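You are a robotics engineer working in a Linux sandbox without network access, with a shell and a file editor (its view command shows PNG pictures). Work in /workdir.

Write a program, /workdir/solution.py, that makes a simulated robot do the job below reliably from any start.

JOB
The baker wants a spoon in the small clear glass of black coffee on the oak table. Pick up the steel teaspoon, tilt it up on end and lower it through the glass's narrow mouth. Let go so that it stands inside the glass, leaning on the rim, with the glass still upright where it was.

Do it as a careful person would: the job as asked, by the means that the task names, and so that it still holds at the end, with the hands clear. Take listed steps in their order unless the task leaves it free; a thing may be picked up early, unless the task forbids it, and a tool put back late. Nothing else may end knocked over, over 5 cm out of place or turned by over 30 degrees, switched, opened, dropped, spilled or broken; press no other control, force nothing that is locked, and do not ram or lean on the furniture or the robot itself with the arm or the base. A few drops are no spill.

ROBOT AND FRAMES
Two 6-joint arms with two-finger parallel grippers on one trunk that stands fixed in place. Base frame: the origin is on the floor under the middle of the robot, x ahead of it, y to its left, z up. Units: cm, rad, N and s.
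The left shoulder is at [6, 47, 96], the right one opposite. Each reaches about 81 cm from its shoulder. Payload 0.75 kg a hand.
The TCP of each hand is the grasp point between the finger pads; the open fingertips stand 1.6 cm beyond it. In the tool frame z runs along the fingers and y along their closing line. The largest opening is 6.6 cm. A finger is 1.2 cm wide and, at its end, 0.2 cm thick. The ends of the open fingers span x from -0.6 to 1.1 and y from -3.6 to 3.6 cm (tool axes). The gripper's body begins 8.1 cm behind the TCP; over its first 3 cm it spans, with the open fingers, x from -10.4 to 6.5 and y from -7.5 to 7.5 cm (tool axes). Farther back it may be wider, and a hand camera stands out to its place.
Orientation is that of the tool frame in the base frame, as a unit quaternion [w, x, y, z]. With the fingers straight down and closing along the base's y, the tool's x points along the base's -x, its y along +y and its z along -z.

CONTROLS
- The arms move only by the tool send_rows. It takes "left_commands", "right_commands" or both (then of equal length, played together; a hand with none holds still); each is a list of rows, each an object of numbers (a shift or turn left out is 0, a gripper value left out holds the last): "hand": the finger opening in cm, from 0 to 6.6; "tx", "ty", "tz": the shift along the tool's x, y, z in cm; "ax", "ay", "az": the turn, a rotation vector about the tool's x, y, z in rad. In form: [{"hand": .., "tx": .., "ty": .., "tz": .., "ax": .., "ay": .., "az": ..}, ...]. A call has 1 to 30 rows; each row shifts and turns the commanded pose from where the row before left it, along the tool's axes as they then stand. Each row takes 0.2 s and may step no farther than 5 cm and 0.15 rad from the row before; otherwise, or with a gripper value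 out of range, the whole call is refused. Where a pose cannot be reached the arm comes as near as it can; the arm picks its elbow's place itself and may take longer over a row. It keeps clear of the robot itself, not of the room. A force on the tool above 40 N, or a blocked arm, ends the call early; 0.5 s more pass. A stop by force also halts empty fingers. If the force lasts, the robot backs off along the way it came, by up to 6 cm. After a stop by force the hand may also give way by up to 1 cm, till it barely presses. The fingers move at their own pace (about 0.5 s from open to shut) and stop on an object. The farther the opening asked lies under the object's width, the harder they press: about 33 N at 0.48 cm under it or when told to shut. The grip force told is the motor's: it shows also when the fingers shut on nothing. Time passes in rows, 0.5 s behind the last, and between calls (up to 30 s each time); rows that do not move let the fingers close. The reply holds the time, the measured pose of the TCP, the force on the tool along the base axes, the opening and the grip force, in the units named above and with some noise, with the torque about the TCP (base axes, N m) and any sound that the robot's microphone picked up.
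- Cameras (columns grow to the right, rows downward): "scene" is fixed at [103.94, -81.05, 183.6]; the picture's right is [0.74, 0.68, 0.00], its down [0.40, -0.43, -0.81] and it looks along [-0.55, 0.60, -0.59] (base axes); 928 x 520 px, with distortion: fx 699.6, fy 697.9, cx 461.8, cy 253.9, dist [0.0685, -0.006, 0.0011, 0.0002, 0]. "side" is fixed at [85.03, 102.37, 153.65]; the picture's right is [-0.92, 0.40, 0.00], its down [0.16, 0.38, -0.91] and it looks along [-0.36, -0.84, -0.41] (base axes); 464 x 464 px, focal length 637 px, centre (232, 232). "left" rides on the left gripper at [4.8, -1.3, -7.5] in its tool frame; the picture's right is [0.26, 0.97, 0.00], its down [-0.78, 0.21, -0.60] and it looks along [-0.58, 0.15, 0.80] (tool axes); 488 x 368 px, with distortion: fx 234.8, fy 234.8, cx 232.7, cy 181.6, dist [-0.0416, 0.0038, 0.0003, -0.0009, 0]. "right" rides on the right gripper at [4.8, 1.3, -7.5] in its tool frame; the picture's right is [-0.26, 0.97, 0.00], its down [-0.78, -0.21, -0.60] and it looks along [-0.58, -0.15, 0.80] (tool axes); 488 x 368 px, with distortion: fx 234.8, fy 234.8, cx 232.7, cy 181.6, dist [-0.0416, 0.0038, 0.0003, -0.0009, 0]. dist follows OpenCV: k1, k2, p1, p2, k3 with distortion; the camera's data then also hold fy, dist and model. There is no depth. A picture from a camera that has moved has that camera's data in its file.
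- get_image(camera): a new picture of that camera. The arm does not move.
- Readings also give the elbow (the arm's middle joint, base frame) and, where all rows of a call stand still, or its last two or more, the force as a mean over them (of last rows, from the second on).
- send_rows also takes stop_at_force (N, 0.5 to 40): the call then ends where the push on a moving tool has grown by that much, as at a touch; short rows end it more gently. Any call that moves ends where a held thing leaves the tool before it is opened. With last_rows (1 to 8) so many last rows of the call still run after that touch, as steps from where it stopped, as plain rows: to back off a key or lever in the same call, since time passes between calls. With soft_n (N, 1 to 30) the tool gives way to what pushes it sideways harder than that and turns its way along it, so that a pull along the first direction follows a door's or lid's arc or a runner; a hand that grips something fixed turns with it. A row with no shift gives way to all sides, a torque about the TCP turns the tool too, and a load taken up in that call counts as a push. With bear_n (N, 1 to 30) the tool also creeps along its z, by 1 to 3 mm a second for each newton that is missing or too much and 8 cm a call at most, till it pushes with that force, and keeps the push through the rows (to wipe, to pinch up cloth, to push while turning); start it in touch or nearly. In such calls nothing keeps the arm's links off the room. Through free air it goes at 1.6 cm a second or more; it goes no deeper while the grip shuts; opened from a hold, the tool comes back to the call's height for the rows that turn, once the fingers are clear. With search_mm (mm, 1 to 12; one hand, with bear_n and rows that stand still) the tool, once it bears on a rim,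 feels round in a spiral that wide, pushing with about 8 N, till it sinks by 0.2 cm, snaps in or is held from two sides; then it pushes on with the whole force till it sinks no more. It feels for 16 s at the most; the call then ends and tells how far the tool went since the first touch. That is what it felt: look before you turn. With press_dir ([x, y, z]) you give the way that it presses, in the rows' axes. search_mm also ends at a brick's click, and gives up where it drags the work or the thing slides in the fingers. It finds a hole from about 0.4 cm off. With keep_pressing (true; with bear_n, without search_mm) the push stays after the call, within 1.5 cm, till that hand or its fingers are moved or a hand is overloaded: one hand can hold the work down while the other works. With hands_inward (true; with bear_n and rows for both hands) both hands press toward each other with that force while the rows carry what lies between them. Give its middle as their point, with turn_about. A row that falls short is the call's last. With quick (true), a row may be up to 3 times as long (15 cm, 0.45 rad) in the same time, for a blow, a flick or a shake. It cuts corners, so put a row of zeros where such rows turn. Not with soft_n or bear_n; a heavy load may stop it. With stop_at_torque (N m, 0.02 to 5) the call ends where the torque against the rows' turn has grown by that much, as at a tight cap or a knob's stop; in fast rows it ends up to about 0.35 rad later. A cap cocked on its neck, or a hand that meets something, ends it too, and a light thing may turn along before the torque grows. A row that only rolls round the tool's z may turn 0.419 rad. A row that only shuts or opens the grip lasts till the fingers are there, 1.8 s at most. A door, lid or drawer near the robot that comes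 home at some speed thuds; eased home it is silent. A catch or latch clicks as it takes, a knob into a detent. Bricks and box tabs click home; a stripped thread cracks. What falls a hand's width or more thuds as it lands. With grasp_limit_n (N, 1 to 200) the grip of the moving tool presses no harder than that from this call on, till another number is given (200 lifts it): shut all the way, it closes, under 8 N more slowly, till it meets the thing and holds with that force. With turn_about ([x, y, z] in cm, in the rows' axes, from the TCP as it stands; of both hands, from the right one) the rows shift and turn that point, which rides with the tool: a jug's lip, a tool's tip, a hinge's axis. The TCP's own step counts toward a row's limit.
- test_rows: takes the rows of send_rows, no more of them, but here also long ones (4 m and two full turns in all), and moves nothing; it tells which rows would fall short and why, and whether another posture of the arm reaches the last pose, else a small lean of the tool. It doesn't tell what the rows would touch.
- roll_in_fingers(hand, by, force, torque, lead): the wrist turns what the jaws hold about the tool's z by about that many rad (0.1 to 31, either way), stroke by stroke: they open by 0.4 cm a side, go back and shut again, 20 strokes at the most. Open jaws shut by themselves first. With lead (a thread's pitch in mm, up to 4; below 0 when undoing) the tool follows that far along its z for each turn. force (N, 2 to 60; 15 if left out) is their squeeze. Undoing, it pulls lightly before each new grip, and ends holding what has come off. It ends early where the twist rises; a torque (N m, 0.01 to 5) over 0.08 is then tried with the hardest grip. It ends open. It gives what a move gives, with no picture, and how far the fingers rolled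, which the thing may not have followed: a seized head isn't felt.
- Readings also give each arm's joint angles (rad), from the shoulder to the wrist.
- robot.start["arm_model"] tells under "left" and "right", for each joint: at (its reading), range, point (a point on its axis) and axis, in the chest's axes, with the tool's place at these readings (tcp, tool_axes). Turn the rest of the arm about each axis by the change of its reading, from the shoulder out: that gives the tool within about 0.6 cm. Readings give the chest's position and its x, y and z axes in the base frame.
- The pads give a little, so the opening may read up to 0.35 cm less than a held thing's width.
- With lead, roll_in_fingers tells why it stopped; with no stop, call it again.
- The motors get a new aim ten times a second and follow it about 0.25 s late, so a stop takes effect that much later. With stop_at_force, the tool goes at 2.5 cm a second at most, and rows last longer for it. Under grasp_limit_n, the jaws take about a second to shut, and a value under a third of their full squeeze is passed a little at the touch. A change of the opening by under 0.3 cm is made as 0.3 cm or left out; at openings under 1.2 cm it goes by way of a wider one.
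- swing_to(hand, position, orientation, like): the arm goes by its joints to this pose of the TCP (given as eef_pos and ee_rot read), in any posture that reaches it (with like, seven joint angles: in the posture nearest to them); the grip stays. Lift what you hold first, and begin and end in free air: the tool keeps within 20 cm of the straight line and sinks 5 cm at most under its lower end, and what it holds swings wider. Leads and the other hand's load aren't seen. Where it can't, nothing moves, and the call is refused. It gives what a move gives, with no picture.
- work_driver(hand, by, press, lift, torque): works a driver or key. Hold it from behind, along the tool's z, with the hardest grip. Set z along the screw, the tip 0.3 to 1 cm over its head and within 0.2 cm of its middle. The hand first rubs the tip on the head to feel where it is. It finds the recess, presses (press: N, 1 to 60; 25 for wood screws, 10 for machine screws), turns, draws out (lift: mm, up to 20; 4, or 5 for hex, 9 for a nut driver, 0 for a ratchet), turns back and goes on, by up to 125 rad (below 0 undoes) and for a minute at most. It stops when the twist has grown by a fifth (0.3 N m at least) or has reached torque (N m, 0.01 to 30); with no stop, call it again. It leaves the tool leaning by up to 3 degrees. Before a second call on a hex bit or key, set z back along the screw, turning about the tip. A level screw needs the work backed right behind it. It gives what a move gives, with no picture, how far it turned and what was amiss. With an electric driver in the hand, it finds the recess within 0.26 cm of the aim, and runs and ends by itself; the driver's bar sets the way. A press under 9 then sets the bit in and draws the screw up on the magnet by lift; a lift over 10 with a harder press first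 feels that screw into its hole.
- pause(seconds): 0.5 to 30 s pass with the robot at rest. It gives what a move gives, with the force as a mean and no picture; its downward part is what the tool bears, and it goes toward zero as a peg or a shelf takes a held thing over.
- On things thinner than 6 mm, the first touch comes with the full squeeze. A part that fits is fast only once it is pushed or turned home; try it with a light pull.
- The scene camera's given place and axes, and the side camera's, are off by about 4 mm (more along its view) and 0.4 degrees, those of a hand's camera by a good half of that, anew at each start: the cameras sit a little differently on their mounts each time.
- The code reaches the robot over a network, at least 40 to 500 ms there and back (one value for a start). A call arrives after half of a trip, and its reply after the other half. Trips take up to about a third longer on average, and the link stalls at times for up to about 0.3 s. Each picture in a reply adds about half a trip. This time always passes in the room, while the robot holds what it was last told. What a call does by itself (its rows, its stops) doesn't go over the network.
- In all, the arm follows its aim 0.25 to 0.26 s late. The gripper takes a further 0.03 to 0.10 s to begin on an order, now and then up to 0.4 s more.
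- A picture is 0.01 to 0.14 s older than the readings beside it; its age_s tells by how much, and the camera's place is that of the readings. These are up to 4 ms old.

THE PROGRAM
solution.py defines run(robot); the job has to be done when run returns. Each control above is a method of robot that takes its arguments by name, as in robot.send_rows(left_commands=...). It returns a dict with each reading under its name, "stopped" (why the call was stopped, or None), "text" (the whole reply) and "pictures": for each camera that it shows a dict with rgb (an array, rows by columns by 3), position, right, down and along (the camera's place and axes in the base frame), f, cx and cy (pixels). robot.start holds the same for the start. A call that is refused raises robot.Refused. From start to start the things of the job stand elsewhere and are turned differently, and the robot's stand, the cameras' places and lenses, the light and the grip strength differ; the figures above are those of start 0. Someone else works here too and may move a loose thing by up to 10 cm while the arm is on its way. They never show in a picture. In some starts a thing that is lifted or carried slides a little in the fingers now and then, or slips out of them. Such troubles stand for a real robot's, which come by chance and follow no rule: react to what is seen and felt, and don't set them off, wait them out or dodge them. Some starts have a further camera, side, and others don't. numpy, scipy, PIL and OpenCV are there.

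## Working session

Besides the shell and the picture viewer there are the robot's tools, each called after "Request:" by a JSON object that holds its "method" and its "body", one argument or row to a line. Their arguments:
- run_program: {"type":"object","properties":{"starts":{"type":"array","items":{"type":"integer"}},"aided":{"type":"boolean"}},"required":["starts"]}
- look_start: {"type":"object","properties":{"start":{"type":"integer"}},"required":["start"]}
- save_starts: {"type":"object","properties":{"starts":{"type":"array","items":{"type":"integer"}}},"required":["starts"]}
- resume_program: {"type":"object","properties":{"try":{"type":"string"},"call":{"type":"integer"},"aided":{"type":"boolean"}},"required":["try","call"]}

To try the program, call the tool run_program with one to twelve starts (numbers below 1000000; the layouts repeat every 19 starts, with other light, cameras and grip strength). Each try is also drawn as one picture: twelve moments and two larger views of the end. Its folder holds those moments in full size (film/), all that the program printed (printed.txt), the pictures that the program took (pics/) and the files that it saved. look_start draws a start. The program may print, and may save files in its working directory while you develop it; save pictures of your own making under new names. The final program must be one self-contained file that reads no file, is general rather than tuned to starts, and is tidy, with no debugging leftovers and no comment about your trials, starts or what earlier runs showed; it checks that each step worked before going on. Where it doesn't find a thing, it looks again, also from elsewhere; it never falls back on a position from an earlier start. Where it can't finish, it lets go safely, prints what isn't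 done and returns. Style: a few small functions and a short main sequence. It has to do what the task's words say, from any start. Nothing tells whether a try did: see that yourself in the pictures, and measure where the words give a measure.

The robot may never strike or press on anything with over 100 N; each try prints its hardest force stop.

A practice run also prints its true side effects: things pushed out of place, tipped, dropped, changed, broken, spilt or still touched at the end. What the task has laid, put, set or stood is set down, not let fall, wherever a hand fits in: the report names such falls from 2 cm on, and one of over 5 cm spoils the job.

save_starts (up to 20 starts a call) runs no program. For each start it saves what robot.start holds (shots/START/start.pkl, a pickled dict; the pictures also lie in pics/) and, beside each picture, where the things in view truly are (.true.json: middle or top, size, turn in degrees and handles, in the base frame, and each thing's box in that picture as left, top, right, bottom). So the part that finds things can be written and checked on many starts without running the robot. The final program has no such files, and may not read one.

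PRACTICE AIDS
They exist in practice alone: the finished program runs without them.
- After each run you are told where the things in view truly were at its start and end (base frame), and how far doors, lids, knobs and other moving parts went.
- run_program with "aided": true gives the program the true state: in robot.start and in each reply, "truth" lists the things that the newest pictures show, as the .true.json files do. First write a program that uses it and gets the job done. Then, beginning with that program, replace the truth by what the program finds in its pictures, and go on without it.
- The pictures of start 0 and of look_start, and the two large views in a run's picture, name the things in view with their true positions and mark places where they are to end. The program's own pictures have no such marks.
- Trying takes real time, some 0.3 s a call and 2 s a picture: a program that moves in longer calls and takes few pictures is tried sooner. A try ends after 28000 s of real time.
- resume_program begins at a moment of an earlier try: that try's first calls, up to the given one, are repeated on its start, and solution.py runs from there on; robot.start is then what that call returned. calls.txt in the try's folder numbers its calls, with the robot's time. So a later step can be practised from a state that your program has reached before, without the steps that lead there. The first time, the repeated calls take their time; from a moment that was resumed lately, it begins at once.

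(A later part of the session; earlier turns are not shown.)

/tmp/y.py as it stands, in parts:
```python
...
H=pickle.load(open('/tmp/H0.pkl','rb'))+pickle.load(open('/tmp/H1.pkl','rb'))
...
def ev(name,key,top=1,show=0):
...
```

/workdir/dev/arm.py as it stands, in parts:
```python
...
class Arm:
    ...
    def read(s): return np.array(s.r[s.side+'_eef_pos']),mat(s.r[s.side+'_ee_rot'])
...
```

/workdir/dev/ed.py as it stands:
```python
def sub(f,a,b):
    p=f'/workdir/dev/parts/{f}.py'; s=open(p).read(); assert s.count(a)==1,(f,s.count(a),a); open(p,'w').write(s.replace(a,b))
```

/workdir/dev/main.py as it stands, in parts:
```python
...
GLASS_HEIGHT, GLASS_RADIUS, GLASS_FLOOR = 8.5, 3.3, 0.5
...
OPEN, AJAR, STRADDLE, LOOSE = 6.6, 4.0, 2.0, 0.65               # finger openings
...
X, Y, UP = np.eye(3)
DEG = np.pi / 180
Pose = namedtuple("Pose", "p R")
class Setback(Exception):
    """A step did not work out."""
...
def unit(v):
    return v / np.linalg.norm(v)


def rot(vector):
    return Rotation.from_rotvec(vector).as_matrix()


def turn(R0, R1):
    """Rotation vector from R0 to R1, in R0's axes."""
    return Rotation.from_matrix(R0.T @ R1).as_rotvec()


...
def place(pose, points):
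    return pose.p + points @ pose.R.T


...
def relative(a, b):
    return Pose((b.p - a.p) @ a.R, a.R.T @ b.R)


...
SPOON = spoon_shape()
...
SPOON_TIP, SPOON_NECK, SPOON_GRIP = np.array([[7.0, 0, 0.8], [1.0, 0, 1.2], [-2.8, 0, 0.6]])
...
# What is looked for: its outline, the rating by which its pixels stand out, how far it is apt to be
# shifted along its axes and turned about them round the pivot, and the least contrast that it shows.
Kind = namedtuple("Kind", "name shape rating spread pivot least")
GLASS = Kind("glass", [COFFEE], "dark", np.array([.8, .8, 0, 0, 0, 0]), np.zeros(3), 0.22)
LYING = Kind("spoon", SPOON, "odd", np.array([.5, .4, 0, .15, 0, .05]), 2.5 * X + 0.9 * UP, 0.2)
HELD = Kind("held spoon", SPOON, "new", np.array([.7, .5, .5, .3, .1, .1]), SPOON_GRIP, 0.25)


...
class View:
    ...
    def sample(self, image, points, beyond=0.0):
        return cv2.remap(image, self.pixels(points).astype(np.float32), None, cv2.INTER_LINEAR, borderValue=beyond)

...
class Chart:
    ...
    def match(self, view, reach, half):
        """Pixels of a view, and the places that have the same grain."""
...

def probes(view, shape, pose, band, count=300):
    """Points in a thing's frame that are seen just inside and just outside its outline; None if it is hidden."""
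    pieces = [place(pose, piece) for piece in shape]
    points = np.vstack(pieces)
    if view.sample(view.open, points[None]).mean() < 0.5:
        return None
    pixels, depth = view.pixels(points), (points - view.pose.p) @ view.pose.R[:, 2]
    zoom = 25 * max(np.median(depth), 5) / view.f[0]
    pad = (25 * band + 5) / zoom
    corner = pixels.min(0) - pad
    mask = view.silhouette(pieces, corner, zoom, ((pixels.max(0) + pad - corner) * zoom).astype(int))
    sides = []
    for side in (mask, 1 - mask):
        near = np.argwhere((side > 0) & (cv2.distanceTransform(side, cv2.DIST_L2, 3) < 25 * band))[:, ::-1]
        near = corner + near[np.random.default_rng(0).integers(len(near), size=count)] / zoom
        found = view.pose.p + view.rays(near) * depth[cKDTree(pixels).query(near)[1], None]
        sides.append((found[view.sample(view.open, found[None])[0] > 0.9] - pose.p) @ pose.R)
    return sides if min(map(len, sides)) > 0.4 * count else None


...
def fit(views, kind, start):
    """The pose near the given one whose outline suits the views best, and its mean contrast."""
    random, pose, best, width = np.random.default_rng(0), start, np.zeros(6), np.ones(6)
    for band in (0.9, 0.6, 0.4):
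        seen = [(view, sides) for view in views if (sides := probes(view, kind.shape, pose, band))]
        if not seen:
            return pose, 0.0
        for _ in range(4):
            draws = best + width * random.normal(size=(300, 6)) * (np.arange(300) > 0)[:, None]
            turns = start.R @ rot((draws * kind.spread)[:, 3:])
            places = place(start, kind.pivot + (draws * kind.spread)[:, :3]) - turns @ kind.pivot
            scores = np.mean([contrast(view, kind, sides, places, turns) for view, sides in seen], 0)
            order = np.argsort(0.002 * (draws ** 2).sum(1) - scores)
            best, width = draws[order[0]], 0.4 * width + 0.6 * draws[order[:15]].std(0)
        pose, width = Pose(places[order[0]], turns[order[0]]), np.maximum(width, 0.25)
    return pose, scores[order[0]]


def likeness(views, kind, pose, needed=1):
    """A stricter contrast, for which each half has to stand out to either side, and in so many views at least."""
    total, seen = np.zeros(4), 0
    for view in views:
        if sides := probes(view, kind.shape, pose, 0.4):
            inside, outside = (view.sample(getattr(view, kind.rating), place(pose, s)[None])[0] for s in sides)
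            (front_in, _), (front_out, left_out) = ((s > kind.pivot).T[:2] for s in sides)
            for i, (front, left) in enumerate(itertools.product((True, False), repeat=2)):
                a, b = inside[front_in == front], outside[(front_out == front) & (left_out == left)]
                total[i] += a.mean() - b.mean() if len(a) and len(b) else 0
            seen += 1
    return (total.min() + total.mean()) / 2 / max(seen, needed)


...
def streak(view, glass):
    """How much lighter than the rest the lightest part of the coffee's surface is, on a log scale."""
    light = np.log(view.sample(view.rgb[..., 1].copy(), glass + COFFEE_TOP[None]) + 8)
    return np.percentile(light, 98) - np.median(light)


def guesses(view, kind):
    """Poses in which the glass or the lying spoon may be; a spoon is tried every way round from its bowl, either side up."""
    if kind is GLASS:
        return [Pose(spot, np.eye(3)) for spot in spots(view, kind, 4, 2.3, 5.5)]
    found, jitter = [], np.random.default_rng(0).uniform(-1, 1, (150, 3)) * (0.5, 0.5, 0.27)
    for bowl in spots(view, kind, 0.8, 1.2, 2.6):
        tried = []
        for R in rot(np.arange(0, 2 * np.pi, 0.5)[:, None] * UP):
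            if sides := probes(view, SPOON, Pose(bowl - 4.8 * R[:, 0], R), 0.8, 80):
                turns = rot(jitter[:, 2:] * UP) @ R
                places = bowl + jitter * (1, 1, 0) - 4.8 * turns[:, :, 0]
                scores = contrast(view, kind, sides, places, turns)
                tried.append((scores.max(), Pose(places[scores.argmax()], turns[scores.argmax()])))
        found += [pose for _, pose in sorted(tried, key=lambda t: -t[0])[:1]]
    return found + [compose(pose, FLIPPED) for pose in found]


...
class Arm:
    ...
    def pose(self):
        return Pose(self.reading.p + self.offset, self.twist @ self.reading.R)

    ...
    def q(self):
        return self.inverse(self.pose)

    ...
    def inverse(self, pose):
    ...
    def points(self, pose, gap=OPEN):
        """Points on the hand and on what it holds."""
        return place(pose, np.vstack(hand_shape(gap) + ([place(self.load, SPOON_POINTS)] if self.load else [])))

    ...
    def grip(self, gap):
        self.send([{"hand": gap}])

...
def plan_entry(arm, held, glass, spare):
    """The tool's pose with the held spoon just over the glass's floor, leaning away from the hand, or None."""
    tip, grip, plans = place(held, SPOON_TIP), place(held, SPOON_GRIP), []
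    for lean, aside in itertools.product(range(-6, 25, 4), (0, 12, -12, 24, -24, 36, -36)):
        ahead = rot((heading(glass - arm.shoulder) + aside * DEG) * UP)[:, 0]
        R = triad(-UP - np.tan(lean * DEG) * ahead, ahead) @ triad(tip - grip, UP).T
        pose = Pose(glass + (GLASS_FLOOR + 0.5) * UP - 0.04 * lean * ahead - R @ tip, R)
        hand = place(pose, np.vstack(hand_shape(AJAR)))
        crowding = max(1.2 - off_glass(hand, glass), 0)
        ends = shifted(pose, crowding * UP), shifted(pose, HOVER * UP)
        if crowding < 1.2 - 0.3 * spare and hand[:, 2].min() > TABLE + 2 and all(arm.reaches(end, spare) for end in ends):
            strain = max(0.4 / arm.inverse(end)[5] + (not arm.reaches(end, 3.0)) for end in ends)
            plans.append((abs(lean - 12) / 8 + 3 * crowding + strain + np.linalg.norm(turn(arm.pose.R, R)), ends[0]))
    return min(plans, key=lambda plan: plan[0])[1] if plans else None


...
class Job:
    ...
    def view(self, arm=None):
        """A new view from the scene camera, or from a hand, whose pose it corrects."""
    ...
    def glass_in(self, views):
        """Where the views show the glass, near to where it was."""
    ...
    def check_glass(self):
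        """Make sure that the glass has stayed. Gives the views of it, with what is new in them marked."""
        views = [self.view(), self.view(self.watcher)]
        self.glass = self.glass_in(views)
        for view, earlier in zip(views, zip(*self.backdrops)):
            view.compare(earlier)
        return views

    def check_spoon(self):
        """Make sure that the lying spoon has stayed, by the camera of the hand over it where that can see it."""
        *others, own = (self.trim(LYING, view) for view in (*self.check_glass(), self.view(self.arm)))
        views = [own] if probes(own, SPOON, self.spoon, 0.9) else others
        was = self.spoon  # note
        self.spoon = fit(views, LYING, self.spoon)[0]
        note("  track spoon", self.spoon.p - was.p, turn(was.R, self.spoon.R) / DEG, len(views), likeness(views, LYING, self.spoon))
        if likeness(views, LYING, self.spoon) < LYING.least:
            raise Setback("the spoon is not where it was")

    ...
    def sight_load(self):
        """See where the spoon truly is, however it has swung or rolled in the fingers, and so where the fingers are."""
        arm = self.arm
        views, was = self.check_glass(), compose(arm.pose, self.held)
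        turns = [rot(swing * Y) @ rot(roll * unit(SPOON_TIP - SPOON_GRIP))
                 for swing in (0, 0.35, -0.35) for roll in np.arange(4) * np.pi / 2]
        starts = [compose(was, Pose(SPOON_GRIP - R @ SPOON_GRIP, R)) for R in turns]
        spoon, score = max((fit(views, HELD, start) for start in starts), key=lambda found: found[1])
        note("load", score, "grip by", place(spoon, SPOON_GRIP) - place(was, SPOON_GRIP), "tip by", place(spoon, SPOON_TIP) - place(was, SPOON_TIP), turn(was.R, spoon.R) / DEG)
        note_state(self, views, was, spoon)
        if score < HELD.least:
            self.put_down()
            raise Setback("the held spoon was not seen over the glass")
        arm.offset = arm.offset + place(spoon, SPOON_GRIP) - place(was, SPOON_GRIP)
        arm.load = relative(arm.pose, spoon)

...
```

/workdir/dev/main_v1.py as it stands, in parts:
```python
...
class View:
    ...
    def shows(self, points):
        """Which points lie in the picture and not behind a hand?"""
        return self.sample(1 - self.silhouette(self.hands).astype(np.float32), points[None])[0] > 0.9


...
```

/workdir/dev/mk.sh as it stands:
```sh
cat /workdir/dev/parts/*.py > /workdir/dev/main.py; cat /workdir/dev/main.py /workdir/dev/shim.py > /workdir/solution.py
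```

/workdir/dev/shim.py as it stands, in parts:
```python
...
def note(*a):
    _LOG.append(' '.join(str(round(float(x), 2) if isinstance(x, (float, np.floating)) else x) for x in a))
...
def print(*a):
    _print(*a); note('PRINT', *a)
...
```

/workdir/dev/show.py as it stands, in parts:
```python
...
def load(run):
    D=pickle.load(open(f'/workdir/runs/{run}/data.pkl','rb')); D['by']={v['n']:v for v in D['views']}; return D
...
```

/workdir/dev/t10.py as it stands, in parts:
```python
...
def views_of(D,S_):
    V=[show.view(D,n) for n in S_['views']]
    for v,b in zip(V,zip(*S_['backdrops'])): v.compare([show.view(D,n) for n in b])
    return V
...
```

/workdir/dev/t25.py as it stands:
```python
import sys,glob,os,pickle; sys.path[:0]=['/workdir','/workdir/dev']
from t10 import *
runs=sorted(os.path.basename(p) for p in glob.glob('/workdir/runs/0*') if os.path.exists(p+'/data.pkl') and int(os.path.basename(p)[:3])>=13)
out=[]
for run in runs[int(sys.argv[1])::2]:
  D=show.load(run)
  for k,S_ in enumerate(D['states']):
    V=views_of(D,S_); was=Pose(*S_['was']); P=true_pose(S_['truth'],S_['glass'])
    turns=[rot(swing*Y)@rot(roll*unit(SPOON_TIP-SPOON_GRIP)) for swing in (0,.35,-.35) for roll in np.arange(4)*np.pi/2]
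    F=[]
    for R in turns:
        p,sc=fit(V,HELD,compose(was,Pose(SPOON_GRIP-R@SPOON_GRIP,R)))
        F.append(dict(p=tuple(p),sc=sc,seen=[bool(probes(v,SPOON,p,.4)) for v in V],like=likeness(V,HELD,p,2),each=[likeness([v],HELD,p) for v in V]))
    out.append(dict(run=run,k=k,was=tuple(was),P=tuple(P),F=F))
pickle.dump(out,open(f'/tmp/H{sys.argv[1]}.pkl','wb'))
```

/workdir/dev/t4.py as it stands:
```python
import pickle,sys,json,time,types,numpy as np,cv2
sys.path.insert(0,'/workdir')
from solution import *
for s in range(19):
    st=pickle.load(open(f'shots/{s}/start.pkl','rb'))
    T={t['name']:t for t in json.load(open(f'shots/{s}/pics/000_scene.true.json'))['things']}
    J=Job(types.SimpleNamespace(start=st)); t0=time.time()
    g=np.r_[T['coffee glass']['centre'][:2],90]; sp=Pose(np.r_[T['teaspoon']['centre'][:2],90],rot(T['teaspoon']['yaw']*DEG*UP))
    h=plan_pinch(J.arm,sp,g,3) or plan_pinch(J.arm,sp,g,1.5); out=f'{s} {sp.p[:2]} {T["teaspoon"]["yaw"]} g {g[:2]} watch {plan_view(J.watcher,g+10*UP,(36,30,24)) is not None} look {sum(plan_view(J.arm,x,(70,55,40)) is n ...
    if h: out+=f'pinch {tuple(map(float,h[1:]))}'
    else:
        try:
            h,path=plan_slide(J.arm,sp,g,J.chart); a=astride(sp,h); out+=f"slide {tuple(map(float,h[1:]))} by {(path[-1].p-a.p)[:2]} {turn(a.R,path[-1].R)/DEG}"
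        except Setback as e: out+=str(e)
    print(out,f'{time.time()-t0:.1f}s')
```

```bash
cd /workdir; cat >> /tmp/y.py <<'E'
A=[]
for h in H:
    P,was=Pose(*h['P']),Pose(*h['was']); r=relative(was,P); ax=unit(r.R@(SPOON_TIP-SPOON_GRIP))
    A.append([np.arcsin(ax[1])/DEG,np.arctan2(ax[2],ax[0])/DEG,*(place(r,SPOON_GRIP)-SPOON_GRIP),np.arctan2(r.R[2,1],r.R[1,1])/DEG])
    for f in h['F']: f['side']=abs(np.arcsin(unit(relative(was,Pose(*f['p'])).R@(SPOON_TIP-SPOON_GRIP))[1]))
A=np.array(A); print('side swing gx gy gz roll'); print(np.percentile(A,[0,2,10,50,90,98,100],axis=0))
for i in np.argsort(-abs(A[:,0]))[:12]: print(H[i]['run'],H[i]['k'],A[i])
for w in (.3,.6,1,2): ev(f'sc -{w}side',lambda f:f['sc']-w*f['side'],show=3)
E
python /tmp/y.py | tail -38
```

```text
like -0.05dev    [0.31 1.11 1.46 2.1 ] [0.19 0.49 0.76 1.08] [0.29 0.81 1.23 1.75] [ 3.28  7.43 10.27 10.76] [0.07 0.17 0.23]
sc -0.05dev      [0.28 0.69 1.4  1.92] [0.13 0.47 0.68 0.93] [0.27 0.75 1.23 1.61] [ 2.75  7.72 10.68 16.11] [0.18 0.23 0.35]
side swing gx gy gz roll
[[ -10.1   -34.46   -1.23   -0.81   -1.02 -171.4 ]
 [  -9.49   -9.18   -0.97   -0.69   -0.58 -152.8 ]
 [  -4.99   -5.66   -0.35   -0.39   -0.28 -127.42]
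 [  -0.33   -0.21    0.07    0.02    0.04    5.07]
 [   7.03    3.59    0.49    0.58    0.52   89.02]
 [   8.99    7.29    1.3     1.3     0.95  142.54]
 [   9.82    8.38    2.21    2.09    1.65  177.47]]
016_start42 2 [-10.1   -0.82   0.48   0.12   0.04  -4.34]
016_start42 0 [-9.99 -0.56 -0.14  0.25  0.22  1.07]
013_start23 3 [   9.82    2.29    0.27   -0.24    0.14 -138.79]
016_start42 1 [ -9.72  -0.78  -0.01  -0.     0.17 -28.37]
013_start8 1 [ -9.39  -2.15   0.46   0.49   0.19 -88.74]
017_start52 1 [ 9.05 -1.33  0.77 -0.46  0.09 69.32]
017_start52 0 [  9.01  -1.24   0.18  -0.02   0.76 134.72]
017_start52 2 [ 8.98 -3.51  0.03 -0.61  0.07 84.31]
017_start52 3 [  8.58  -4.08   0.38  -0.39   0.06 122.58]
013_start8 0 [  -8.48   -4.05    0.23    0.26    0.17 -147.22]
013_start21 0 [ -8.18   1.33  -0.56   2.09   0.71 -28.59]
017_start35 1 [  8.1    0.15  -0.16  -0.73  -0.07 177.47]
sc -0.3side      [0.28 0.84 1.67 2.71] [0.14 0.47 0.89 1.5 ] [0.25 0.73 1.24 1.61] [ 2.72  7.42 11.1  16.11] [0.43 0.46 0.49]
     017_start53 0 [ 2.71  1.5   0.37 14.84  0.56]
     017_start53 3 [ 2.05  1.28  0.3  13.13  0.51]
     017_start53 9 [ 1.92  0.93  0.8  16.11  0.57]
sc -0.6side      [0.26 0.77 1.28 1.92] [0.14 0.45 0.65 0.93] [0.25 0.67 1.34 1.61] [ 2.7   6.44  9.11 16.11] [0.42 0.45 0.48]
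     017_start53 9 [ 1.92  0.93  0.8  16.11  0.52]
     017_start53 5 [1.57 0.88 0.43 7.33 0.49]
     017_start53 14 [1.3  0.55 0.44 5.21 0.51]
sc -1side        [0.26 0.79 1.28 1.57] [0.14 0.42 0.54 0.88] [0.24 0.72 1.34 1.61] [2.72 7.05 9.06 9.98] [0.39 0.42 0.46]
     017_start53 5 [1.57 0.88 0.43 7.33 0.46]
     017_start31 2 [1.36 0.24 0.1  7.45 0.59]
     017_start53 14 [1.3  0.55 0.44 5.21 0.49]
sc -2side        [0.31 0.97 1.35 1.47] [0.14 0.43 0.57 0.7 ] [0.28 0.89 1.23 1.61] [ 3.01  7.63  9.54 11.4 ] [0.26 0.37 0.42]
     017_start41 2 [1.47 0.45 0.35 6.64 0.42]
     017_start31 0 [1.39 0.41 0.07 8.05 0.54]
     017_start31 2 [1.36 0.24 0.1  7.45 0.58]
```

```bash
cd /workdir; cp /tmp/H0.pkl /tmp/H0a.pkl; cp /tmp/H1.pkl /tmp/H1a.pkl; python - <<'E'
import sys; sys.path.insert(0,'dev')
from ed import sub
sub('2_seeing',"if view.sample(view.open, points[None]).mean() < 0.5:","if view.sample(view.open, points[None]).mean() < SHOWN:")
sub('2_seeing',"> 0.4 * count else None","> 0.8 * SHOWN * count else None")
sub('1_shapes',"DEG = np.pi / 180\n","DEG = np.pi / 180\nSHOWN = 0.2\n")
E
sh dev/mk.sh; export OMP_NUM_THREADS=1; time (python dev/t25.py 0 &  python dev/t25.py 1; wait); python /tmp/y.py | grep -v "^ *\[\|^01"
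```

```text
137 states; scene dropped in all fits: 2 in some 20
score            [0.29 0.71 1.38 3.16] [0.14 0.4  0.65 1.62] [0.25 0.64 1.15 1.46] [ 2.8   6.11 12.02 17.94] [0.45 0.46 0.5 ]
     017_start53 0 [ 3.16  1.62  0.29 17.66  0.57]
     017_start53 9 [ 1.78  0.68  1.24 17.94  0.53]
     017_start53 11 [ 1.57  0.79  1.1  16.43  0.5 ]
     017_start53 14 [1.3  0.55 0.44 5.21 0.54]
     017_start50 0 [1.25 0.54 0.2  7.97 0.58]
score*seen       [0.29 0.71 1.38 3.16] [0.14 0.4  0.65 1.62] [0.25 0.64 1.15 1.46] [ 2.8   6.11 12.02 17.94] [0.32 0.42 0.49]
     017_start53 0 [ 3.16  1.62  0.29 17.66  0.57]
     017_start53 9 [ 1.78  0.68  1.24 17.94  0.53]
     017_start53 11 [ 1.57  0.79  1.1  16.43  0.5 ]
     017_start53 14 [1.3  0.55 0.44 5.21 0.54]
     017_start50 0 [1.25 0.54 0.2  7.97 0.58]
like             [0.3  1.03 1.38 1.57] [0.19 0.44 0.66 0.72] [0.26 0.74 1.14 1.47] [ 3.15  7.25  8.72 13.5 ] [0.23 0.25 0.3 ]
     017_start53 10 [1.57 0.16 0.39 8.58 0.45]
     017_start53 9 [1.48 0.69 0.19 8.2  0.52]
     017_start53 2 [1.4  0.72 0.29 7.97 0.47]
     017_start53 8 [1.38 0.48 0.3  6.48 0.51]
     017_start53 12 [1.32 0.26 0.34 7.79 0.45]
both             [0.29 0.96 1.41 1.57] [0.16 0.44 0.64 0.72] [0.24 0.57 0.99 1.46] [2.97 7.23 8.42 9.89] [0.31 0.34 0.39]
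     017_start53 10 [1.57 0.16 0.39 8.58 0.46]
     017_start53 9 [1.53 0.66 0.32 7.34 0.51]
     015_start28 0 [1.44 0.   0.15 8.41 0.46]
     017_start53 2 [1.4  0.72 0.29 7.97 0.48]
     017_start53 8 [1.38 0.48 0.3  6.48 0.5 ]
like top2        [0.31 0.92 1.4  1.59] [0.16 0.42 0.61 0.74] [0.27 0.6  0.92 1.63] [2.68 6.57 8.05 9.81] [0.23 0.25 0.3 ]
both top2        [0.31 0.82 1.33 1.53] [0.16 0.4  0.61 0.74] [0.25 0.52 1.04 1.63] [2.87 6.3  8.05 9.81] [0.31 0.34 0.39]
like top3        [0.34 0.88 1.36 1.88] [0.17 0.39 0.6  1.03] [0.26 0.58 0.92 1.52] [ 2.93  6.1   8.09 10.58] [0.23 0.25 0.3 ]
both top3        [0.29 0.81 1.3  1.6 ] [0.16 0.39 0.59 0.73] [0.23 0.54 0.96 1.52] [ 2.71  6.1   8.12 10.85] [0.31 0.34 0.39]
like top4        [0.35 0.8  1.29 1.52] [0.18 0.4  0.58 0.83] [0.25 0.57 1.04 1.88] [ 3.1   5.56  7.75 12.66] [0.23 0.25 0.3 ]
both top4        [0.32 0.78 1.15 1.42] [0.15 0.37 0.57 0.81] [0.24 0.54 0.89 1.5 ] [ 2.79  5.41  6.96 11.16] [0.31 0.34 0.39]
like -0.02dev    [0.3  1.03 1.38 1.57] [0.19 0.44 0.66 0.72] [0.26 0.68 1.   1.46] [3.15 7.   8.5  9.13] [0.21 0.23 0.28]
sc -0.02dev      [0.28 0.68 1.26 1.78] [0.13 0.39 0.58 0.79] [0.25 0.64 1.15 1.46] [ 2.82  5.78  9.76 17.94] [0.3  0.41 0.47]
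like -0.05dev    [0.3  1.06 1.38 1.48] [0.18 0.44 0.64 0.72] [0.28 0.68 0.99 1.46] [ 3.19  6.47  8.3  10.76] [0.07 0.19 0.24]
sc -0.05dev      [0.27 0.59 1.09 1.41] [0.11 0.38 0.54 0.64] [0.24 0.58 1.05 1.46] [ 2.72  5.56  9.13 10.3 ] [0.28 0.31 0.44]
side swing gx gy gz roll
sc -0.3side      [0.29 0.66 1.09 1.53] [0.13 0.39 0.55 0.66] [0.24 0.6  1.05 1.46] [ 2.76  5.53  9.12 10.3 ] [0.43 0.46 0.48]
     017_start53 9 [1.53 0.66 0.32 7.34 0.5 ]
     017_start53 14 [1.3  0.55 0.44 5.21 0.53]
     017_start50 0 [1.25 0.54 0.2  7.97 0.56]
sc -0.6side      [0.26 0.59 0.99 1.3 ] [0.13 0.39 0.55 0.83] [0.23 0.58 1.15 1.8 ] [2.52 5.37 8.41 9.45] [0.42 0.43 0.47]
     017_start53 14 [1.3  0.55 0.44 5.21 0.51]
     017_start50 0 [1.25 0.54 0.2  7.97 0.54]
     013_start21 2 [1.01 0.52 1.44 4.23 0.6 ]
sc -1side        [0.28 0.81 1.05 1.36] [0.14 0.4  0.58 0.83] [0.23 0.62 1.21 1.8 ] [2.67 5.87 9.24 9.46] [0.34 0.4  0.46]
     017_start31 2 [1.36 0.24 0.1  7.45 0.59]
     017_start53 14 [1.3  0.55 0.44 5.21 0.49]
     015_start35 1 [1.1  0.45 0.51 9.46 0.54]
sc -2side        [0.3  1.   1.37 1.97] [0.15 0.43 0.66 1.12] [0.28 0.83 1.3  1.8 ] [ 3.13  8.08  9.52 11.4 ] [0.18 0.33 0.41]
     016_start42 2 [1.97 0.38 0.42 9.69 0.31]
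     017_start41 2 [1.47 0.45 0.35 6.64 0.42]
     017_start31 0 [1.39 0.41 0.07 8.05 0.54]
real	3m32.934s
user	6m14.886s
sys	0m3.903s
```

```bash
cd /workdir; cat > /tmp/z.py <<'E'
exec(open('/tmp/y.py').read().split("ev('score',")[0])
import show
tool={}
for run in {h['run'] for h in H}:
    for k,s in enumerate(show.load(run)['states']): tool[run,k]=Pose(*s['tool'])
A=[]
for h in H:
    y=tool[h['run'],h['k']].R[:,1]; A.append(np.arcsin(Pose(*h['P']).R[:,0]@y)/DEG)
    for f in h['F']: f['side']=abs(Pose(*f['p']).R[:,0]@y)
print(np.percentile(A,[0,2,10,50,90,98,100]))
for w in (.3,.5,.7,1): ev(f'sc -{w}side',lambda f:f['sc']-w*f['side'],show=3)
E
python /tmp/z.py
```

```text
137 states; scene dropped in all fits: 2 in some 20
[-10.57  -9.45  -8.44  -0.13   9.77  12.72  15.98]
sc -0.3side      [0.27 0.61 1.02 1.3 ] [0.12 0.38 0.53 0.64] [0.24 0.63 1.04 1.46] [ 2.75  5.49  8.41 10.3 ] [0.39 0.45 0.47]
     017_start53 14 [1.3  0.55 0.44 5.21 0.52]
     017_start50 0 [1.25 0.54 0.2  7.97 0.55]
     013_start21 0 [1.03 0.64 1.46 2.86 0.6 ]
sc -0.5side      [0.27 0.75 1.02 1.36] [0.13 0.4  0.53 0.83] [0.24 0.63 1.15 1.46] [2.76 5.95 9.08 9.45] [0.35 0.44 0.46]
     017_start31 2 [1.36 0.24 0.1  7.45 0.59]
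     017_start53 14 [1.3  0.55 0.44 5.21 0.51]
     013_start21 0 [1.03 0.64 1.46 2.86 0.58]
sc -0.7side      [0.28 0.81 1.3  1.36] [0.13 0.44 0.58 0.83] [0.25 0.63 1.23 1.8 ] [ 2.8   6.9   9.39 10.96] [0.31 0.41 0.45]
     017_start31 2 [1.36 0.24 0.1  7.45 0.59]
     015_start31 0 [1.32 0.64 0.36 9.97 0.53]
     016_start31 0 [1.31 0.45 0.18 8.72 0.58]
sc -1side        [0.3  1.02 1.43 1.48] [0.14 0.45 0.58 0.83] [0.28 0.72 1.23 1.8 ] [ 3.24  8.08  9.59 10.96] [0.29 0.39 0.43]
     017_start41 1 [1.48 0.26 0.32 6.81 0.41]
     017_start41 2 [1.47 0.45 0.35 6.64 0.42]
     016_start31 1 [ 1.44  0.55  0.33 10.21  0.51]
```

```bash
cd /workdir; python - <<'E'
import sys; sys.path.insert(0,'dev')
from ed import sub
sub('1_shapes',"DEG = np.pi / 180\nSHOWN = 0.2\n","DEG = np.pi / 180\n")
sub('2_seeing',"mean() < SHOWN:","mean() < kind.shown:")
sub('2_seeing',"0.8 * SHOWN * count","0.8 * kind.shown * count")
sub('2_seeing',"def probes(view, shape, pose, band, count=300):","def probes(view, kind, pose, band, count=300):")
sub('2_seeing',"for piece in shape]\n    points","for piece in kind.shape]\n    points")
sub('2_seeing',"probes(view, kind.shape, pose, band)","probes(view, kind, pose, band)")
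sub('2_seeing',"probes(view, kind.shape, pose, 0.4)","probes(view, kind, pose, 0.4)")
sub('2_seeing',"probes(view, SPOON, Pose(","probes(view, kind, Pose(")
sub('5_job',"probes(own, SPOON, ","probes(own, LYING, ")
sub('1_shapes','''# shifted along its axes and turned about them round the pivot, and the least contrast that it shows.
Kind = namedtuple("Kind", "name shape rating spread pivot least")''','''# shifted along its axes and turned about them round the pivot, the least contrast that it shows,
# and the share of it that a view has to show in order to count.
Kind = namedtuple("Kind", "name shape rating spread pivot least shown")''')
sub('1_shapes',"np.zeros(3), 0.22)","np.zeros(3), 0.22, 0.5)")
sub('1_shapes',"0.9 * UP, 0.2)","0.9 * UP, 0.2, 0.5)")
sub('1_shapes',"SPOON_GRIP, 0.25)\n","""SPOON_GRIP, 0.25, 0.2)
STANDING = Kind("handle", SPOON[:5], "new", np.array([.5, .5, .3, .5, .08, .15]), SPOON_GRIP, 0.25, 0.5)
""")
sub('5_job','''        spoon, score = max((fit(views, HELD, start) for start in starts), key=lambda found: found[1])
''','''        spoon, score = max((fit(views, HELD, start) for start in starts),   # the pads keep it from turning sideways
                           key=lambda found: found[1] - 0.3 * abs(found[0].R[:, 0] @ arm.pose.R[:, 1]))
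''')
sub('4_planning',"strain + np.linalg.norm(turn(arm.pose.R, R)), ends[0]))","strain + np.linalg.norm(arm.inverse(ends[1]) - arm.q), ends[0]))")
E
sh dev/mk.sh
cat > dev/t26.py <<'E'
# standing-handle test on the recorded ends, and on views of the empty glass
import sys,glob,os,pickle,re; sys.path[:0]=['/workdir','/workdir/dev']
from t10 import *
def leaning(glass):
    return [Pose(glass+R@(3.0*X+8.5*UP)-R@rot(115*DEG*Y)@(SPOON_GRIP),R@rot(115*DEG*Y)) for R in rot(np.arange(0,2*np.pi,.5)[:,None]*UP)]
if __name__=='__main__':
 runs=sorted(os.path.basename(p) for p in glob.glob('/workdir/runs/0*') if os.path.exists(p+'/data.pkl') and int(os.path.basename(p)[:3])>=13)
 for run in runs[int(sys.argv[1])::2]:
  D=show.load(run); L=open(f'/workdir/runs/{run}/log.txt').read().split('\n'); ns=[]; c=0
  for l in L:
    m=re.match(r' +view (\w+) (\d+)',l)
    if m: ns.append(int(m[2]))
    if l.startswith('streak') and c<2:
        c+=1
        past=[s for s in D['states'] if s['views'][0]<ns[-1]]
        if not past: continue
        S_=dict(past[-1],views=ns[-2:]); V=views_of(D,S_); g=D['by'][ns[-1]]['glass']
        R=[fit(V,STANDING,st) for st in leaning(g)]; p,sc=max(R,key=lambda r:r[1]); T=D['by'][ns[-1]]['truth']
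        far=max([s for q,s in R if np.linalg.norm(q.p-p.p)>2.5]+[0])
        print(run,ns[-2:],l,'z',T['teaspoon']['centre'][2],'fit %.2f like %.2f far %.2f'%(sc,likeness(V,STANDING,p),far),[round(float(likeness([v],STANDING,p)),2) for v in V],place(p,.7*UP)-T['teaspoon']['centre']-np.r_[g[:2]-T['coffee glass']['centre'][:2],0])
E
export OMP_NUM_THREADS=1; time (python dev/t26.py 0 > /tmp/h0.txt &  python dev/t26.py 1 > /tmp/h1.txt; wait); cat /tmp/h0.txt /tmp/h1.txt | sort -k9 -n
```

```text
016_start41 [41, 42] streak 0.18 z 90.7 fit 0.23 like 0.18 far 0.18 [-0.01, 0.37] [  5.9  -22.01   5.39]
016_start41 [61, 62] streak 0.17 z 90.8 fit 0.24 like 0.11 far 0.16 [0.02, 0.17] [  3.39 -31.36   5.28]
015_start37 [39, 40] streak 0.73 z 96.4 fit 0.32 like 0.26 far 0.08 [0.38, -0.02] [-0.19  0.24 -0.6 ]
017_start38 [50, 51] streak 1.08 z 96.5 fit 0.32 like 0.25 far 0.01 [0.05, 0.39] [-1.98  2.88 -0.18]
015_start35 [77, 78] streak 0.72 z 96.4 fit 0.33 like 0.29 far 0.32 [0.36, 0.13] [-0.11 -2.19 -1.01]
013_start17 [49, 50] streak 1.19 z 96.4 fit 0.35 like 0.19 far 0.19 [0.22, 0.06] [-1.9   1.12 -0.27]
016_start37 [50, 51] streak 0.85 z 96.4 fit 0.35 like 0.29 far 0.33 [0.12, 0.46] [-1.4   0.62 -0.85]
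013_start24 [37, 38] streak 1.17 z 96.4 fit 0.37 like 0.34 far 0.29 [0.47, 0.18] [-0.14 -0.2   0.09]
015_start29 [43, 44] streak 1.1 z 96.4 fit 0.39 like 0.36 far 0.35 [0.41, 0.18] [-0.52 -0.71 -0.16]
016_start35 [38, 39] streak 0.92 z 96.4 fit 0.39 like 0.18 far 0.33 [0.12, 0.13] [-0.4   0.25 -0.89]
014_start8 [37, 38] streak 0.96 z 96.4 fit 0.40 like 0.37 far 0.38 [0.14, 0.43] [-0.12  1.75 -1.12]
015_start26 [29, 30] streak 0.81 z 96.5 fit 0.40 like 0.30 far 0.32 [0.34, 0.24] [0.92 0.08 0.25]
016_start44 [34, 35] streak 1.03 z 96.4 fit 0.40 like 0.26 far 0.37 [0.37, 0.14] [-1.05 -1.47 -0.34]
017_start46 [42, 43] streak 0.88 z 96.4 fit 0.40 like 0.25 far 0.22 [0.47, 0.02] [-0.16 -0.27  0.21]
016_start40 [40, 41] streak 1.23 z 96.5 fit 0.41 like 0.24 far 0.20 [0.01, 0.47] [-1.63  1.11 -0.98]
016_start54 [28, 29] streak 0.97 z 96.5 fit 0.41 like 0.16 far 0.23 [-0.08, 0.2] [ 0.32  0.13 -0.89]
015_start32 [49, 50] streak 1.23 z 96.5 fit 0.43 like 0.29 far 0.00 [0.19, 0.38] [-0.54  0.72 -0.85]
015_start33 [37, 38] streak 1.38 z 96.4 fit 0.43 like 0.31 far 0.35 [0.0, 0.31] [-0.48 -0.93  1.3 ]
015_start36 [57, 58] streak 0.94 z 96.5 fit 0.43 like 0.40 far 0.38 [0.4, 0.33] [-1.01 -1.41 -0.28]
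017_start48 [44, 45] streak 1.03 z 96.4 fit 0.43 like 0.23 far 0.24 [0.35, 0.06] [-0.66 -0.4  -0.29]
017_start53 [62, 63] streak 1.06 z 96.4 fit 0.43 like 0.22 far 0.30 [0.23, 0.22] [-0.33 -0.07 -0.37]
016_start39 [50, 51] streak 0.63 z 97.2 fit 0.44 like 0.29 far 0.30 [0.35, 0.2] [-0.45 -0.16  0.05]
016_start42 [26, 27] streak 1.21 z 96.5 fit 0.44 like 0.29 far 0.27 [0.42, 0.13] [-0.03 -0.14 -0.03]
016_start31 [38, 39] streak 1.1 z 96.5 fit 0.45 like 0.42 far 0.23 [0.21, 0.62] [-0.01  0.06  0.12]
013_start1 [39, 40] streak 1.17 z 96.5 fit 0.47 like 0.29 far 0.04 [0.52, 0.02] [-0.51  0.09  0.15]
013_start22 [57, 58] streak 1.17 z 96.4 fit 0.47 like 0.36 far 0.30 [0.32, 0.4] [-0.06  0.    0.16]
016_start43 [26, 27] streak 1.12 z 96.4 fit 0.47 like 0.44 far 0.40 [0.5, 0.36] [-3.68 -0.71  1.09]
017_start52 [36, 37] streak 0.27 z 97.1 fit 0.47 like 0.43 far 0.36 [0.39, 0.41] [ 0.02 -0.08 -1.54]
013_start25 [37, 38] streak 1.14 z 96.4 fit 0.48 like 0.40 far 0.29 [0.0, 0.4] [-1.8   0.49  0.18]
017_start31 [52, 53] streak 1.11 z 96.4 fit 0.48 like 0.37 far 0.24 [0.26, 0.48] [0.08 0.05 0.14]
017_start49 [26, 27] streak 1.05 z 96.4 fit 0.48 like 0.38 far 0.19 [0.35, 0.26] [ 0.91  0.72 -0.26]
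013_start13 [47, 48] streak 1.03 z 96.4 fit 0.49 like 0.30 far 0.42 [0.07, 0.52] [0.4  0.41 0.04]
013_start8 [71, 72] streak 1.25 z 96.4 fit 0.49 like 0.29 far 0.26 [0.14, 0.23] [0.18 0.29 0.22]
015_start30 [27, 28] streak 0.99 z 96.4 fit 0.49 like 0.34 far 0.43 [0.41, 0.27] [ 0.47 -0.19  0.4 ]
017_start50 [44, 45] streak 0.98 z 96.5 fit 0.49 like 0.31 far 0.30 [0.19, 0.43] [-0.16 -0.03  0.12]
013_start2 [57, 58] streak 1.25 z 96.4 fit 0.50 like 0.44 far 0.44 [0.48, 0.33] [ 1.05 -0.13  0.68]
015_start31 [87, 88] streak 0.89 z 96.4 fit 0.50 like 0.27 far 0.26 [0.08, 0.46] [ 0.07 -0.02  0.2 ]
015_start34 [27, 28] streak 0.91 z 96.4 fit 0.50 like 0.42 far 0.48 [0.33, 0.51] [0.67 0.39 0.17]
017_start47 [54, 55] streak 1.07 z 96.4 fit 0.50 like 0.48 far 0.49 [0.4, 0.51] [-3.78 -0.71  0.51]
017_start52 [56, 57] streak 0.28 z 97.1 fit 0.50 like 0.42 far 0.34 [0.35, 0.5] [-0.12 -0.15 -0.51]
016_start45 [46, 47] streak 1.03 z 96.4 fit 0.51 like 0.48 far 0.39 [0.41, 0.41] [1.25 0.84 0.01]
013_start20 [37, 38] streak 0.91 z 97.0 fit 0.52 like 0.39 far 0.34 [0.38, 0.35] [0.92 0.34 0.  ]
017_start35 [54, 55] streak 0.75 z 96.4 fit 0.52 like 0.37 far 0.46 [0.3, 0.43] [-0.17  0.12  0.02]
015_start28 [29, 30] streak 1.01 z 96.4 fit 0.53 like 0.44 far 0.47 [0.0, 0.44] [-0.35 -0.54  1.77]
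013_start12 [67, 68] streak 0.95 z 96.4 fit 0.55 like 0.45 far 0.45 [0.38, 0.49] [0.55 0.28 0.17]
013_start21 [59, 60] streak 1.24 z 96.4 fit 0.55 like 0.53 far 0.45 [0.0, 0.53] [-2.9   2.37  0.56]
013_start23 [53, 54] streak 0.93 z 96.4 fit 0.56 like 0.55 far 0.30 [0.0, 0.55] [-1.49  2.25  0.9 ]
015_start27 [51, 52] streak 0.92 z 96.4 fit 0.56 like 0.49 far 0.34 [0.0, 0.49] [-1.71  2.64  0.33]
017_start51 [42, 43] streak 0.91 z 96.4 fit 0.57 like 0.28 far 0.40 [0.23, 0.34] [1.08 0.37 0.52]
017_start41 [60, 61] streak 1.09 z 96.5 fit 0.58 like 0.46 far 0.34 [0.37, 0.39] [ 0.51  0.2  -0.1 ]
real	1m30.051s
user	2m46.294s
sys	0m1.925s
```

```bash
cd /workdir; python - <<'E'
import sys; sys.path.insert(0,'dev')
from ed import sub
sub('1_shapes',"SPOON_GRIP, 0.25, 0.5)","SPOON_GRIP, 0.3, 0.5)")
sub('2_seeing','''def guesses(view, kind):''','''def handle_shows(views, glass):
    """Do the views show a handle that leans on the glass's rim?"""
    lean = rot(115 * DEG * Y)
    starts = [Pose(glass + R @ (3 * X + GLASS_HEIGHT * UP - lean @ SPOON_GRIP), R @ lean) for R in EVERY_WAY]
    return any(fit(views, STANDING, start)[1] > STANDING.least for start in starts)


def guesses(view, kind):''')
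sub('2_seeing',"for R in rot(np.arange(0, 2 * np.pi, 0.5)[:, None] * UP):","for R in EVERY_WAY:")
sub('1_shapes',"FLIPPED = Pose(","EVERY_WAY = rot(np.arange(0, 2 * np.pi, 0.5)[:, None] * UP)\nFLIPPED = Pose(")
sub('5_job','''        view = self.check_glass()[1]
        glass = self.glass_in([view])
        note("streak", streak(view, glass))
        return streak(view, glass) > 0.55
''','''        views = self.check_glass()
        note("streak", streak(views[1], self.glass_in(views[1:])))
        return streak(views[1], self.glass_in(views[1:])) > 0.55 or (self.let_go and handle_shows(views, self.glass))
''')
sub('5_job','''        arm.load = None
        arm.grip(AJAR)''','''        arm.load, self.let_go = None, True
        arm.grip(AJAR)''')
sub('5_job','''            self.backdrops = []
''','''            self.backdrops, self.let_go = [], False
''')
sub('5_job','''        self.backdrops = []             # views of the glass while it was empty
''','''        self.backdrops = []             # views of the glass while it was empty
        self.let_go = False             # has the spoon been let go inside the glass?
        self.vain_searches = 0
''')
sub('5_job','''        raise Setback(f"the {kind.name} was not found")''','''        self.vain_searches += 1
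        raise Setback(f"the {kind.name} was not found")''')
sub('5_job',"for _ in range(30))","for _ in range(30) if job.vain_searches < 3)")
E
sh dev/mk.sh; python -c "import solution"; python dev/t4.py | tail -22
```

```text
0 [63.4 13.6] 57.0 g [48.9 -2.6] watch True look 6 slide (5.0, -25.0, 0.0, 1.0) by [-1.35  0.44] [-7.15 -3.96 62.66] 0.2s
1 [57.7 18.1] 70.0 g [58.8 -0.6] watch True look 5 slide (0.0, -10.0, 0.0, 1.0) by [ 0.89 -1.3 ] [-2.76 -5.63 60.47] 0.1s
2 [63.3 13.9] 129.0 g [61.2  2.2] watch True look 5 slide (-20.0, -10.0, 0.0, 1.0) by [1.88 0.41] [ 17.25  -7.22 147.83] 0.3s
3 [58.1 23.5] 159.0 g [60.4 -1.1] watch True look 4 slide (-5.0, 0.0, 0.0, -1.0) by [0.99 0.08] [  5.24   3.02 119.91] 0.2s
4 [59.3 17.2] 23.0 g [56.9 -4.9] watch True look 5 pinch (22.0, 0.0, -9.0, 1.0) 0.0s
5 [53.2 30.2] -134.0 g [54.1 -3. ] watch True look 6 pinch (2.0, 0.0, 0.0, 1.0) 0.0s
6 [56.3 22.1] -30.0 g [49.4  1.7] watch True look 6 pinch (12.0, 0.0, 0.0, 1.0) 0.0s
7 [62.4 20.2] -59.0 g [56.4 -0.1] watch True look 6 pinch (22.0, 0.0, 0.0, 1.0) 0.0s
8 [57.6 12.7] 134.0 g [44.9  0.5] watch True look 6 slide (-15.0, 0.0, 0.0, 1.0) by [ 2.09 -1.59] [ 11.86 -13.52 150.69] 0.4s
9 [61.6 15.1] -31.0 g [54.   2.8] watch True look 6 pinch (22.0, 0.0, 0.0, 1.0) 0.0s
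10 [55.7 19.7] 85.0 g [57.1  0.4] watch True look 6 slide (-5.0, -5.0, 0.0, -1.0) by [ 0.54 -0.44] [ 7.15  1.91 59.7 ] 0.1s
11 [55.7 23.2] -37.0 g [57.5  4.2] watch True look 6 pinch (12.0, 0.0, 0.0, 1.0) 0.0s
12 [59.6 16.5] -146.0 g [49.9 -0.9] watch True look 6 slide (-15.0, 10.0, 0.0, 1.0) by [-0.23  0.05] [  4.4  -30.04 -61.13] 0.1s
13 [59.3 21. ] 161.0 g [49.4  6.5] watch True look 6 slide (-20.0, -5.0, 0.0, 1.0) by [ 2.17 -1.68] [   5.42  -24.43 -121.41] 0.2s
14 [50.2  9.9] -141.0 g [55.1 -6. ] watch True look 5 slide (0.0, 10.0, 0.0, 1.0) by [ 7.77 -3.44] [ -31.24  -11.4  -115.71] 0.2s
15 [62.8 20.2] -47.0 g [47.3  4.2] watch True look 6 pinch (22.0, 0.0, 0.0, 1.0) 0.0s
16 [47.6 20.2] -32.0 g [62.3  6.2] watch True look 6 pinch (12.0, 0.0, 0.0, 1.0) 0.0s
17 [59.  23.2] 110.0 g [56.5 -1.2] watch True look 5 slide (-5.0, -5.0, 0.0, 1.0) by [ 1.77 -1.1 ] [ 1.57 -9.42 90.12] 0.1s
18 [53.8 14.1] 51.0 g [61.9  7.3] watch True look 6 slide (0.0, -10.0, 0.0, -1.0) by [0.37 1.62] [ 9.77 -2.62 29.92] 0.1s
```

Request:
{"method": "run_program", "body": {
  "starts": [52,53,41,55,56,57,58,59,60,61,62,63],
  "aided": true
}}

```text
start 52: the program ran to its end; ended at 121 s after 78 calls; force stops 0; side effects: none; picture: runs/018_start52/film.png
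truly, at the start (base frame, cm): teaspoon middle [50.2, 9.9, 90.7], turned -141.0 degrees; coffee glass middle [55.1, -6.0, 94.3], turned -153.0 degrees
truly, at the end (base frame, cm): teaspoon middle [54.2, -4.8, 96.4], turned -54.0 degrees; coffee glass middle [55.1, -6.0, 94.3], turned -153.0 degrees
truly, parts that move: probe thermometer button slides from 0 (shut) to 4 (open) mm: -0 at the start, -0 to -0 on the way, -0 at the end
The spoon stands in the glass.

start 53: the program ran to its end; ended at 117 s after 73 calls; force stops 0; side effects: none; picture: runs/018_start53/film.png
truly, at the start (base frame, cm): teaspoon middle [62.8, 20.2, 90.7], turned -47.0 degrees; coffee glass middle [47.3, 4.2, 94.3], turned 159.0 degrees
truly, at the end (base frame, cm): teaspoon middle [48.8, 4.3, 96.4], turned 177.0 degrees; coffee glass middle [47.3, 4.2, 94.3], turned 160.0 degrees
truly, parts that move: probe thermometer button slides from 0 (shut) to 4 (open) mm: -0 at the start, -0 to -0 on the way, -0 at the end
Setback: the spoon is not where it was.
The spoon stands in the glass.

start 41: the program ran to its end; ended at 215 s after 113 calls; force stops 0; side effects: none; picture: runs/018_start41/film.png
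truly, at the start (base frame, cm): teaspoon middle [58.1, 23.5, 90.7], turned 159.0 degrees; coffee glass middle [60.4, -1.1, 94.3], turned -77.0 degrees
truly, at the end (base frame, cm): teaspoon middle [61.7, -1.7, 96.4], turned 159.0 degrees; coffee glass middle [60.4, -1.1, 94.3], turned -77.0 degrees
truly, parts that move: probe thermometer button slides from 0 (shut) to 4 (open) mm: -0 at the start, -0 to -0 on the way, -0 at the end
Setback: the spoon slipped out of the fingers.
The spoon stands in the glass.

start 55: the program ran to its end; ended at 157 s after 102 calls; force stops 0; side effects: none; picture: runs/018_start55/film.png
truly, at the start (base frame, cm): teaspoon middle [59.0, 23.2, 90.7], turned 110.0 degrees; coffee glass middle [56.5, -1.2, 94.3], turned -131.0 degrees
truly, at the end (base frame, cm): teaspoon middle [56.9, -2.6, 96.4], turned 105.0 degrees; coffee glass middle [56.5, -1.2, 94.3], turned -131.0 degrees
truly, parts that move: probe thermometer button slides from 0 (shut) to 4 (open) mm: -0 at the start, -0 to -0 on the way, -0 at the end
Setback: the spoon is not where it was.
The spoon stands in the glass.

start 56: the program ran to its end; ended at 129 s after 80 calls; force stops 0; side effects: none; picture: runs/018_start56/film.png
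truly, at the start (base frame, cm): teaspoon middle [53.8, 14.1, 90.7], turned 51.0 degrees; coffee glass middle [61.9, 7.3, 94.3], turned 111.0 degrees
truly, at the end (base frame, cm): teaspoon middle [62.3, 5.9, 96.4], turned 106.0 degrees; coffee glass middle [61.9, 7.3, 94.3], turned 111.0 degrees
truly, parts that move: probe thermometer button slides from 0 (shut) to 4 (open) mm: -0 at the start, -0 to -0 on the way, -0 at the end
The spoon stands in the glass.

start 57: the program ran to its end; ended at 149 s after 91 calls; force stops 0; side effects: none; picture: runs/018_start57/film.png
truly, at the start (base frame, cm): teaspoon middle [63.4, 13.6, 90.7], turned 57.0 degrees; coffee glass middle [48.9, -2.6, 94.3], turned 52.0 degrees; flour brush middle [64.4, -10.6, 93.9], turned 50.0 degrees
truly, at the end (base frame, cm): teaspoon middle [49.7, -3.8, 96.4], turned 125.0 degrees; coffee glass middle [48.9, -2.6, 94.3], turned 52.0 degrees
truly, parts that move: probe thermometer button slides from 0 (shut) to 4 (open) mm: -0 at the start, -0 to -0 on the way, -0 at the end
Setback: the spoon is not where it was.
The spoon stands in the glass.

start 58: the program ran to its end; ended at 155 s after 99 calls; force stops 0; side effects: none; picture: runs/018_start58/film.png
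truly, at the start (base frame, cm): teaspoon middle [57.7, 18.1, 90.7], turned 70.0 degrees; coffee glass middle [58.8, -0.6, 94.3], turned -58.0 degrees
truly, at the end (base frame, cm): teaspoon middle [59.5, -1.9, 96.4], turned 129.0 degrees; coffee glass middle [58.8, -0.6, 94.3], turned -58.0 degrees
truly, parts that move: probe thermometer button slides from 0 (shut) to 4 (open) mm: -0 at the start, -0 to -0 on the way, -0 at the end
The spoon stands in the glass.

start 59: the program ran to its end; ended at 171 s after 112 calls; force stops 0; side effects: none; picture: runs/018_start59/film.png
truly, at the start (base frame, cm): teaspoon middle [63.3, 13.9, 90.7], turned 129.0 degrees; coffee glass middle [61.2, 2.2, 94.3], turned -87.0 degrees
truly, at the end (base frame, cm): teaspoon middle [62.0, 1.0, 96.4], turned 122.0 degrees; coffee glass middle [61.2, 2.2, 94.3], turned -87.0 degrees
truly, parts that move: probe thermometer button slides from 0 (shut) to 4 (open) mm: -0 at the start, -0 to -0 on the way, -0 at the end
Setback: the left hand did not get where it was sent.
The spoon stands in the glass.

start 60: the program ran to its end; ended at 153 s after 80 calls; force stops 0; side effects: none; picture: runs/018_start60/film.png
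truly, at the start (base frame, cm): teaspoon middle [58.1, 23.5, 90.7], turned 159.0 degrees; coffee glass middle [60.4, -1.1, 94.3], turned -77.0 degrees
truly, at the end (base frame, cm): teaspoon middle [60.3, -2.6, 96.4], turned 87.0 degrees; coffee glass middle [60.4, -1.1, 94.3], turned -77.0 degrees
truly, parts that move: probe thermometer button slides from 0 (shut) to 4 (open) mm: -0 at the start, -0 to -0 on the way, -0 at the end
The spoon stands in the glass.

start 61: the program ran to its end; ended at 143 s after 85 calls; force stops 3, the hardest at 40 N; side effects: none; picture: runs/018_start61/film.png
truly, at the start (base frame, cm): teaspoon middle [59.3, 17.2, 90.7], turned 23.0 degrees; coffee glass middle [56.9, -4.9, 94.3], turned -86.0 degrees
truly, at the end (base frame, cm): teaspoon middle [57.7, -6.1, 96.4], turned 122.0 degrees; coffee glass middle [56.9, -4.9, 94.3], turned -86.0 degrees
truly, parts that move: probe thermometer button slides from 0 (shut) to 4 (open) mm: -0 at the start, -0 to -0 on the way, -0 at the end
Setback: the left arm was stopped: stopped in row 2 (left hand): the force on the tool passed its limit at 40 N (the readings are from after the stop); the commanded pose is now the measured one.
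Setback: the left arm was stopped: stopped in row 2 (left hand): the force on the tool passed its limit at 40 N (the readings are from after the stop); the commanded pose is now the measured one.
Setback: the left arm was stopped: stopped in row 8 (left hand): the force on the tool passed its limit at 40 N (the readings are from after the stop); the commanded pose is now the measured one.
The spoon stands in the glass.

start 62: the program ran to its end; ended at 99 s after 64 calls; force stops 0; side effects: none; picture: runs/018_start62/film.png
truly, at the start (base frame, cm): teaspoon middle [53.2, 30.2, 90.7], turned -134.0 degrees; coffee glass middle [54.1, -3.0, 94.3], turned 67.0 degrees
truly, at the end (base frame, cm): teaspoon middle [55.3, -3.8, 96.4], turned 151.0 degrees; coffee glass middle [54.1, -3.0, 94.3], turned 67.0 degrees
truly, parts that move: probe thermometer button slides from 0 (shut) to 4 (open) mm: -0 at the start, -0 to -0 on the way, -0 at the end
The spoon stands in the glass.

start 63: the program ran to its end; ended at 88 s after 58 calls; force stops 0; side effects: none; picture: runs/018_start63/film.png
truly, at the start (base frame, cm): teaspoon middle [56.3, 22.1, 90.7], turned -30.0 degrees; coffee glass middle [49.4, 1.7, 94.3], turned 97.0 degrees
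truly, at the end (base frame, cm): teaspoon middle [50.8, 1.5, 96.4], turned 174.0 degrees; coffee glass middle [49.4, 1.7, 94.3], turned 97.0 degrees
truly, parts that move: probe thermometer button slides from 0 (shut) to 4 (open) mm: -0 at the start, -0 to -0 on the way, -0 at the end
The spoon stands in the glass.
```

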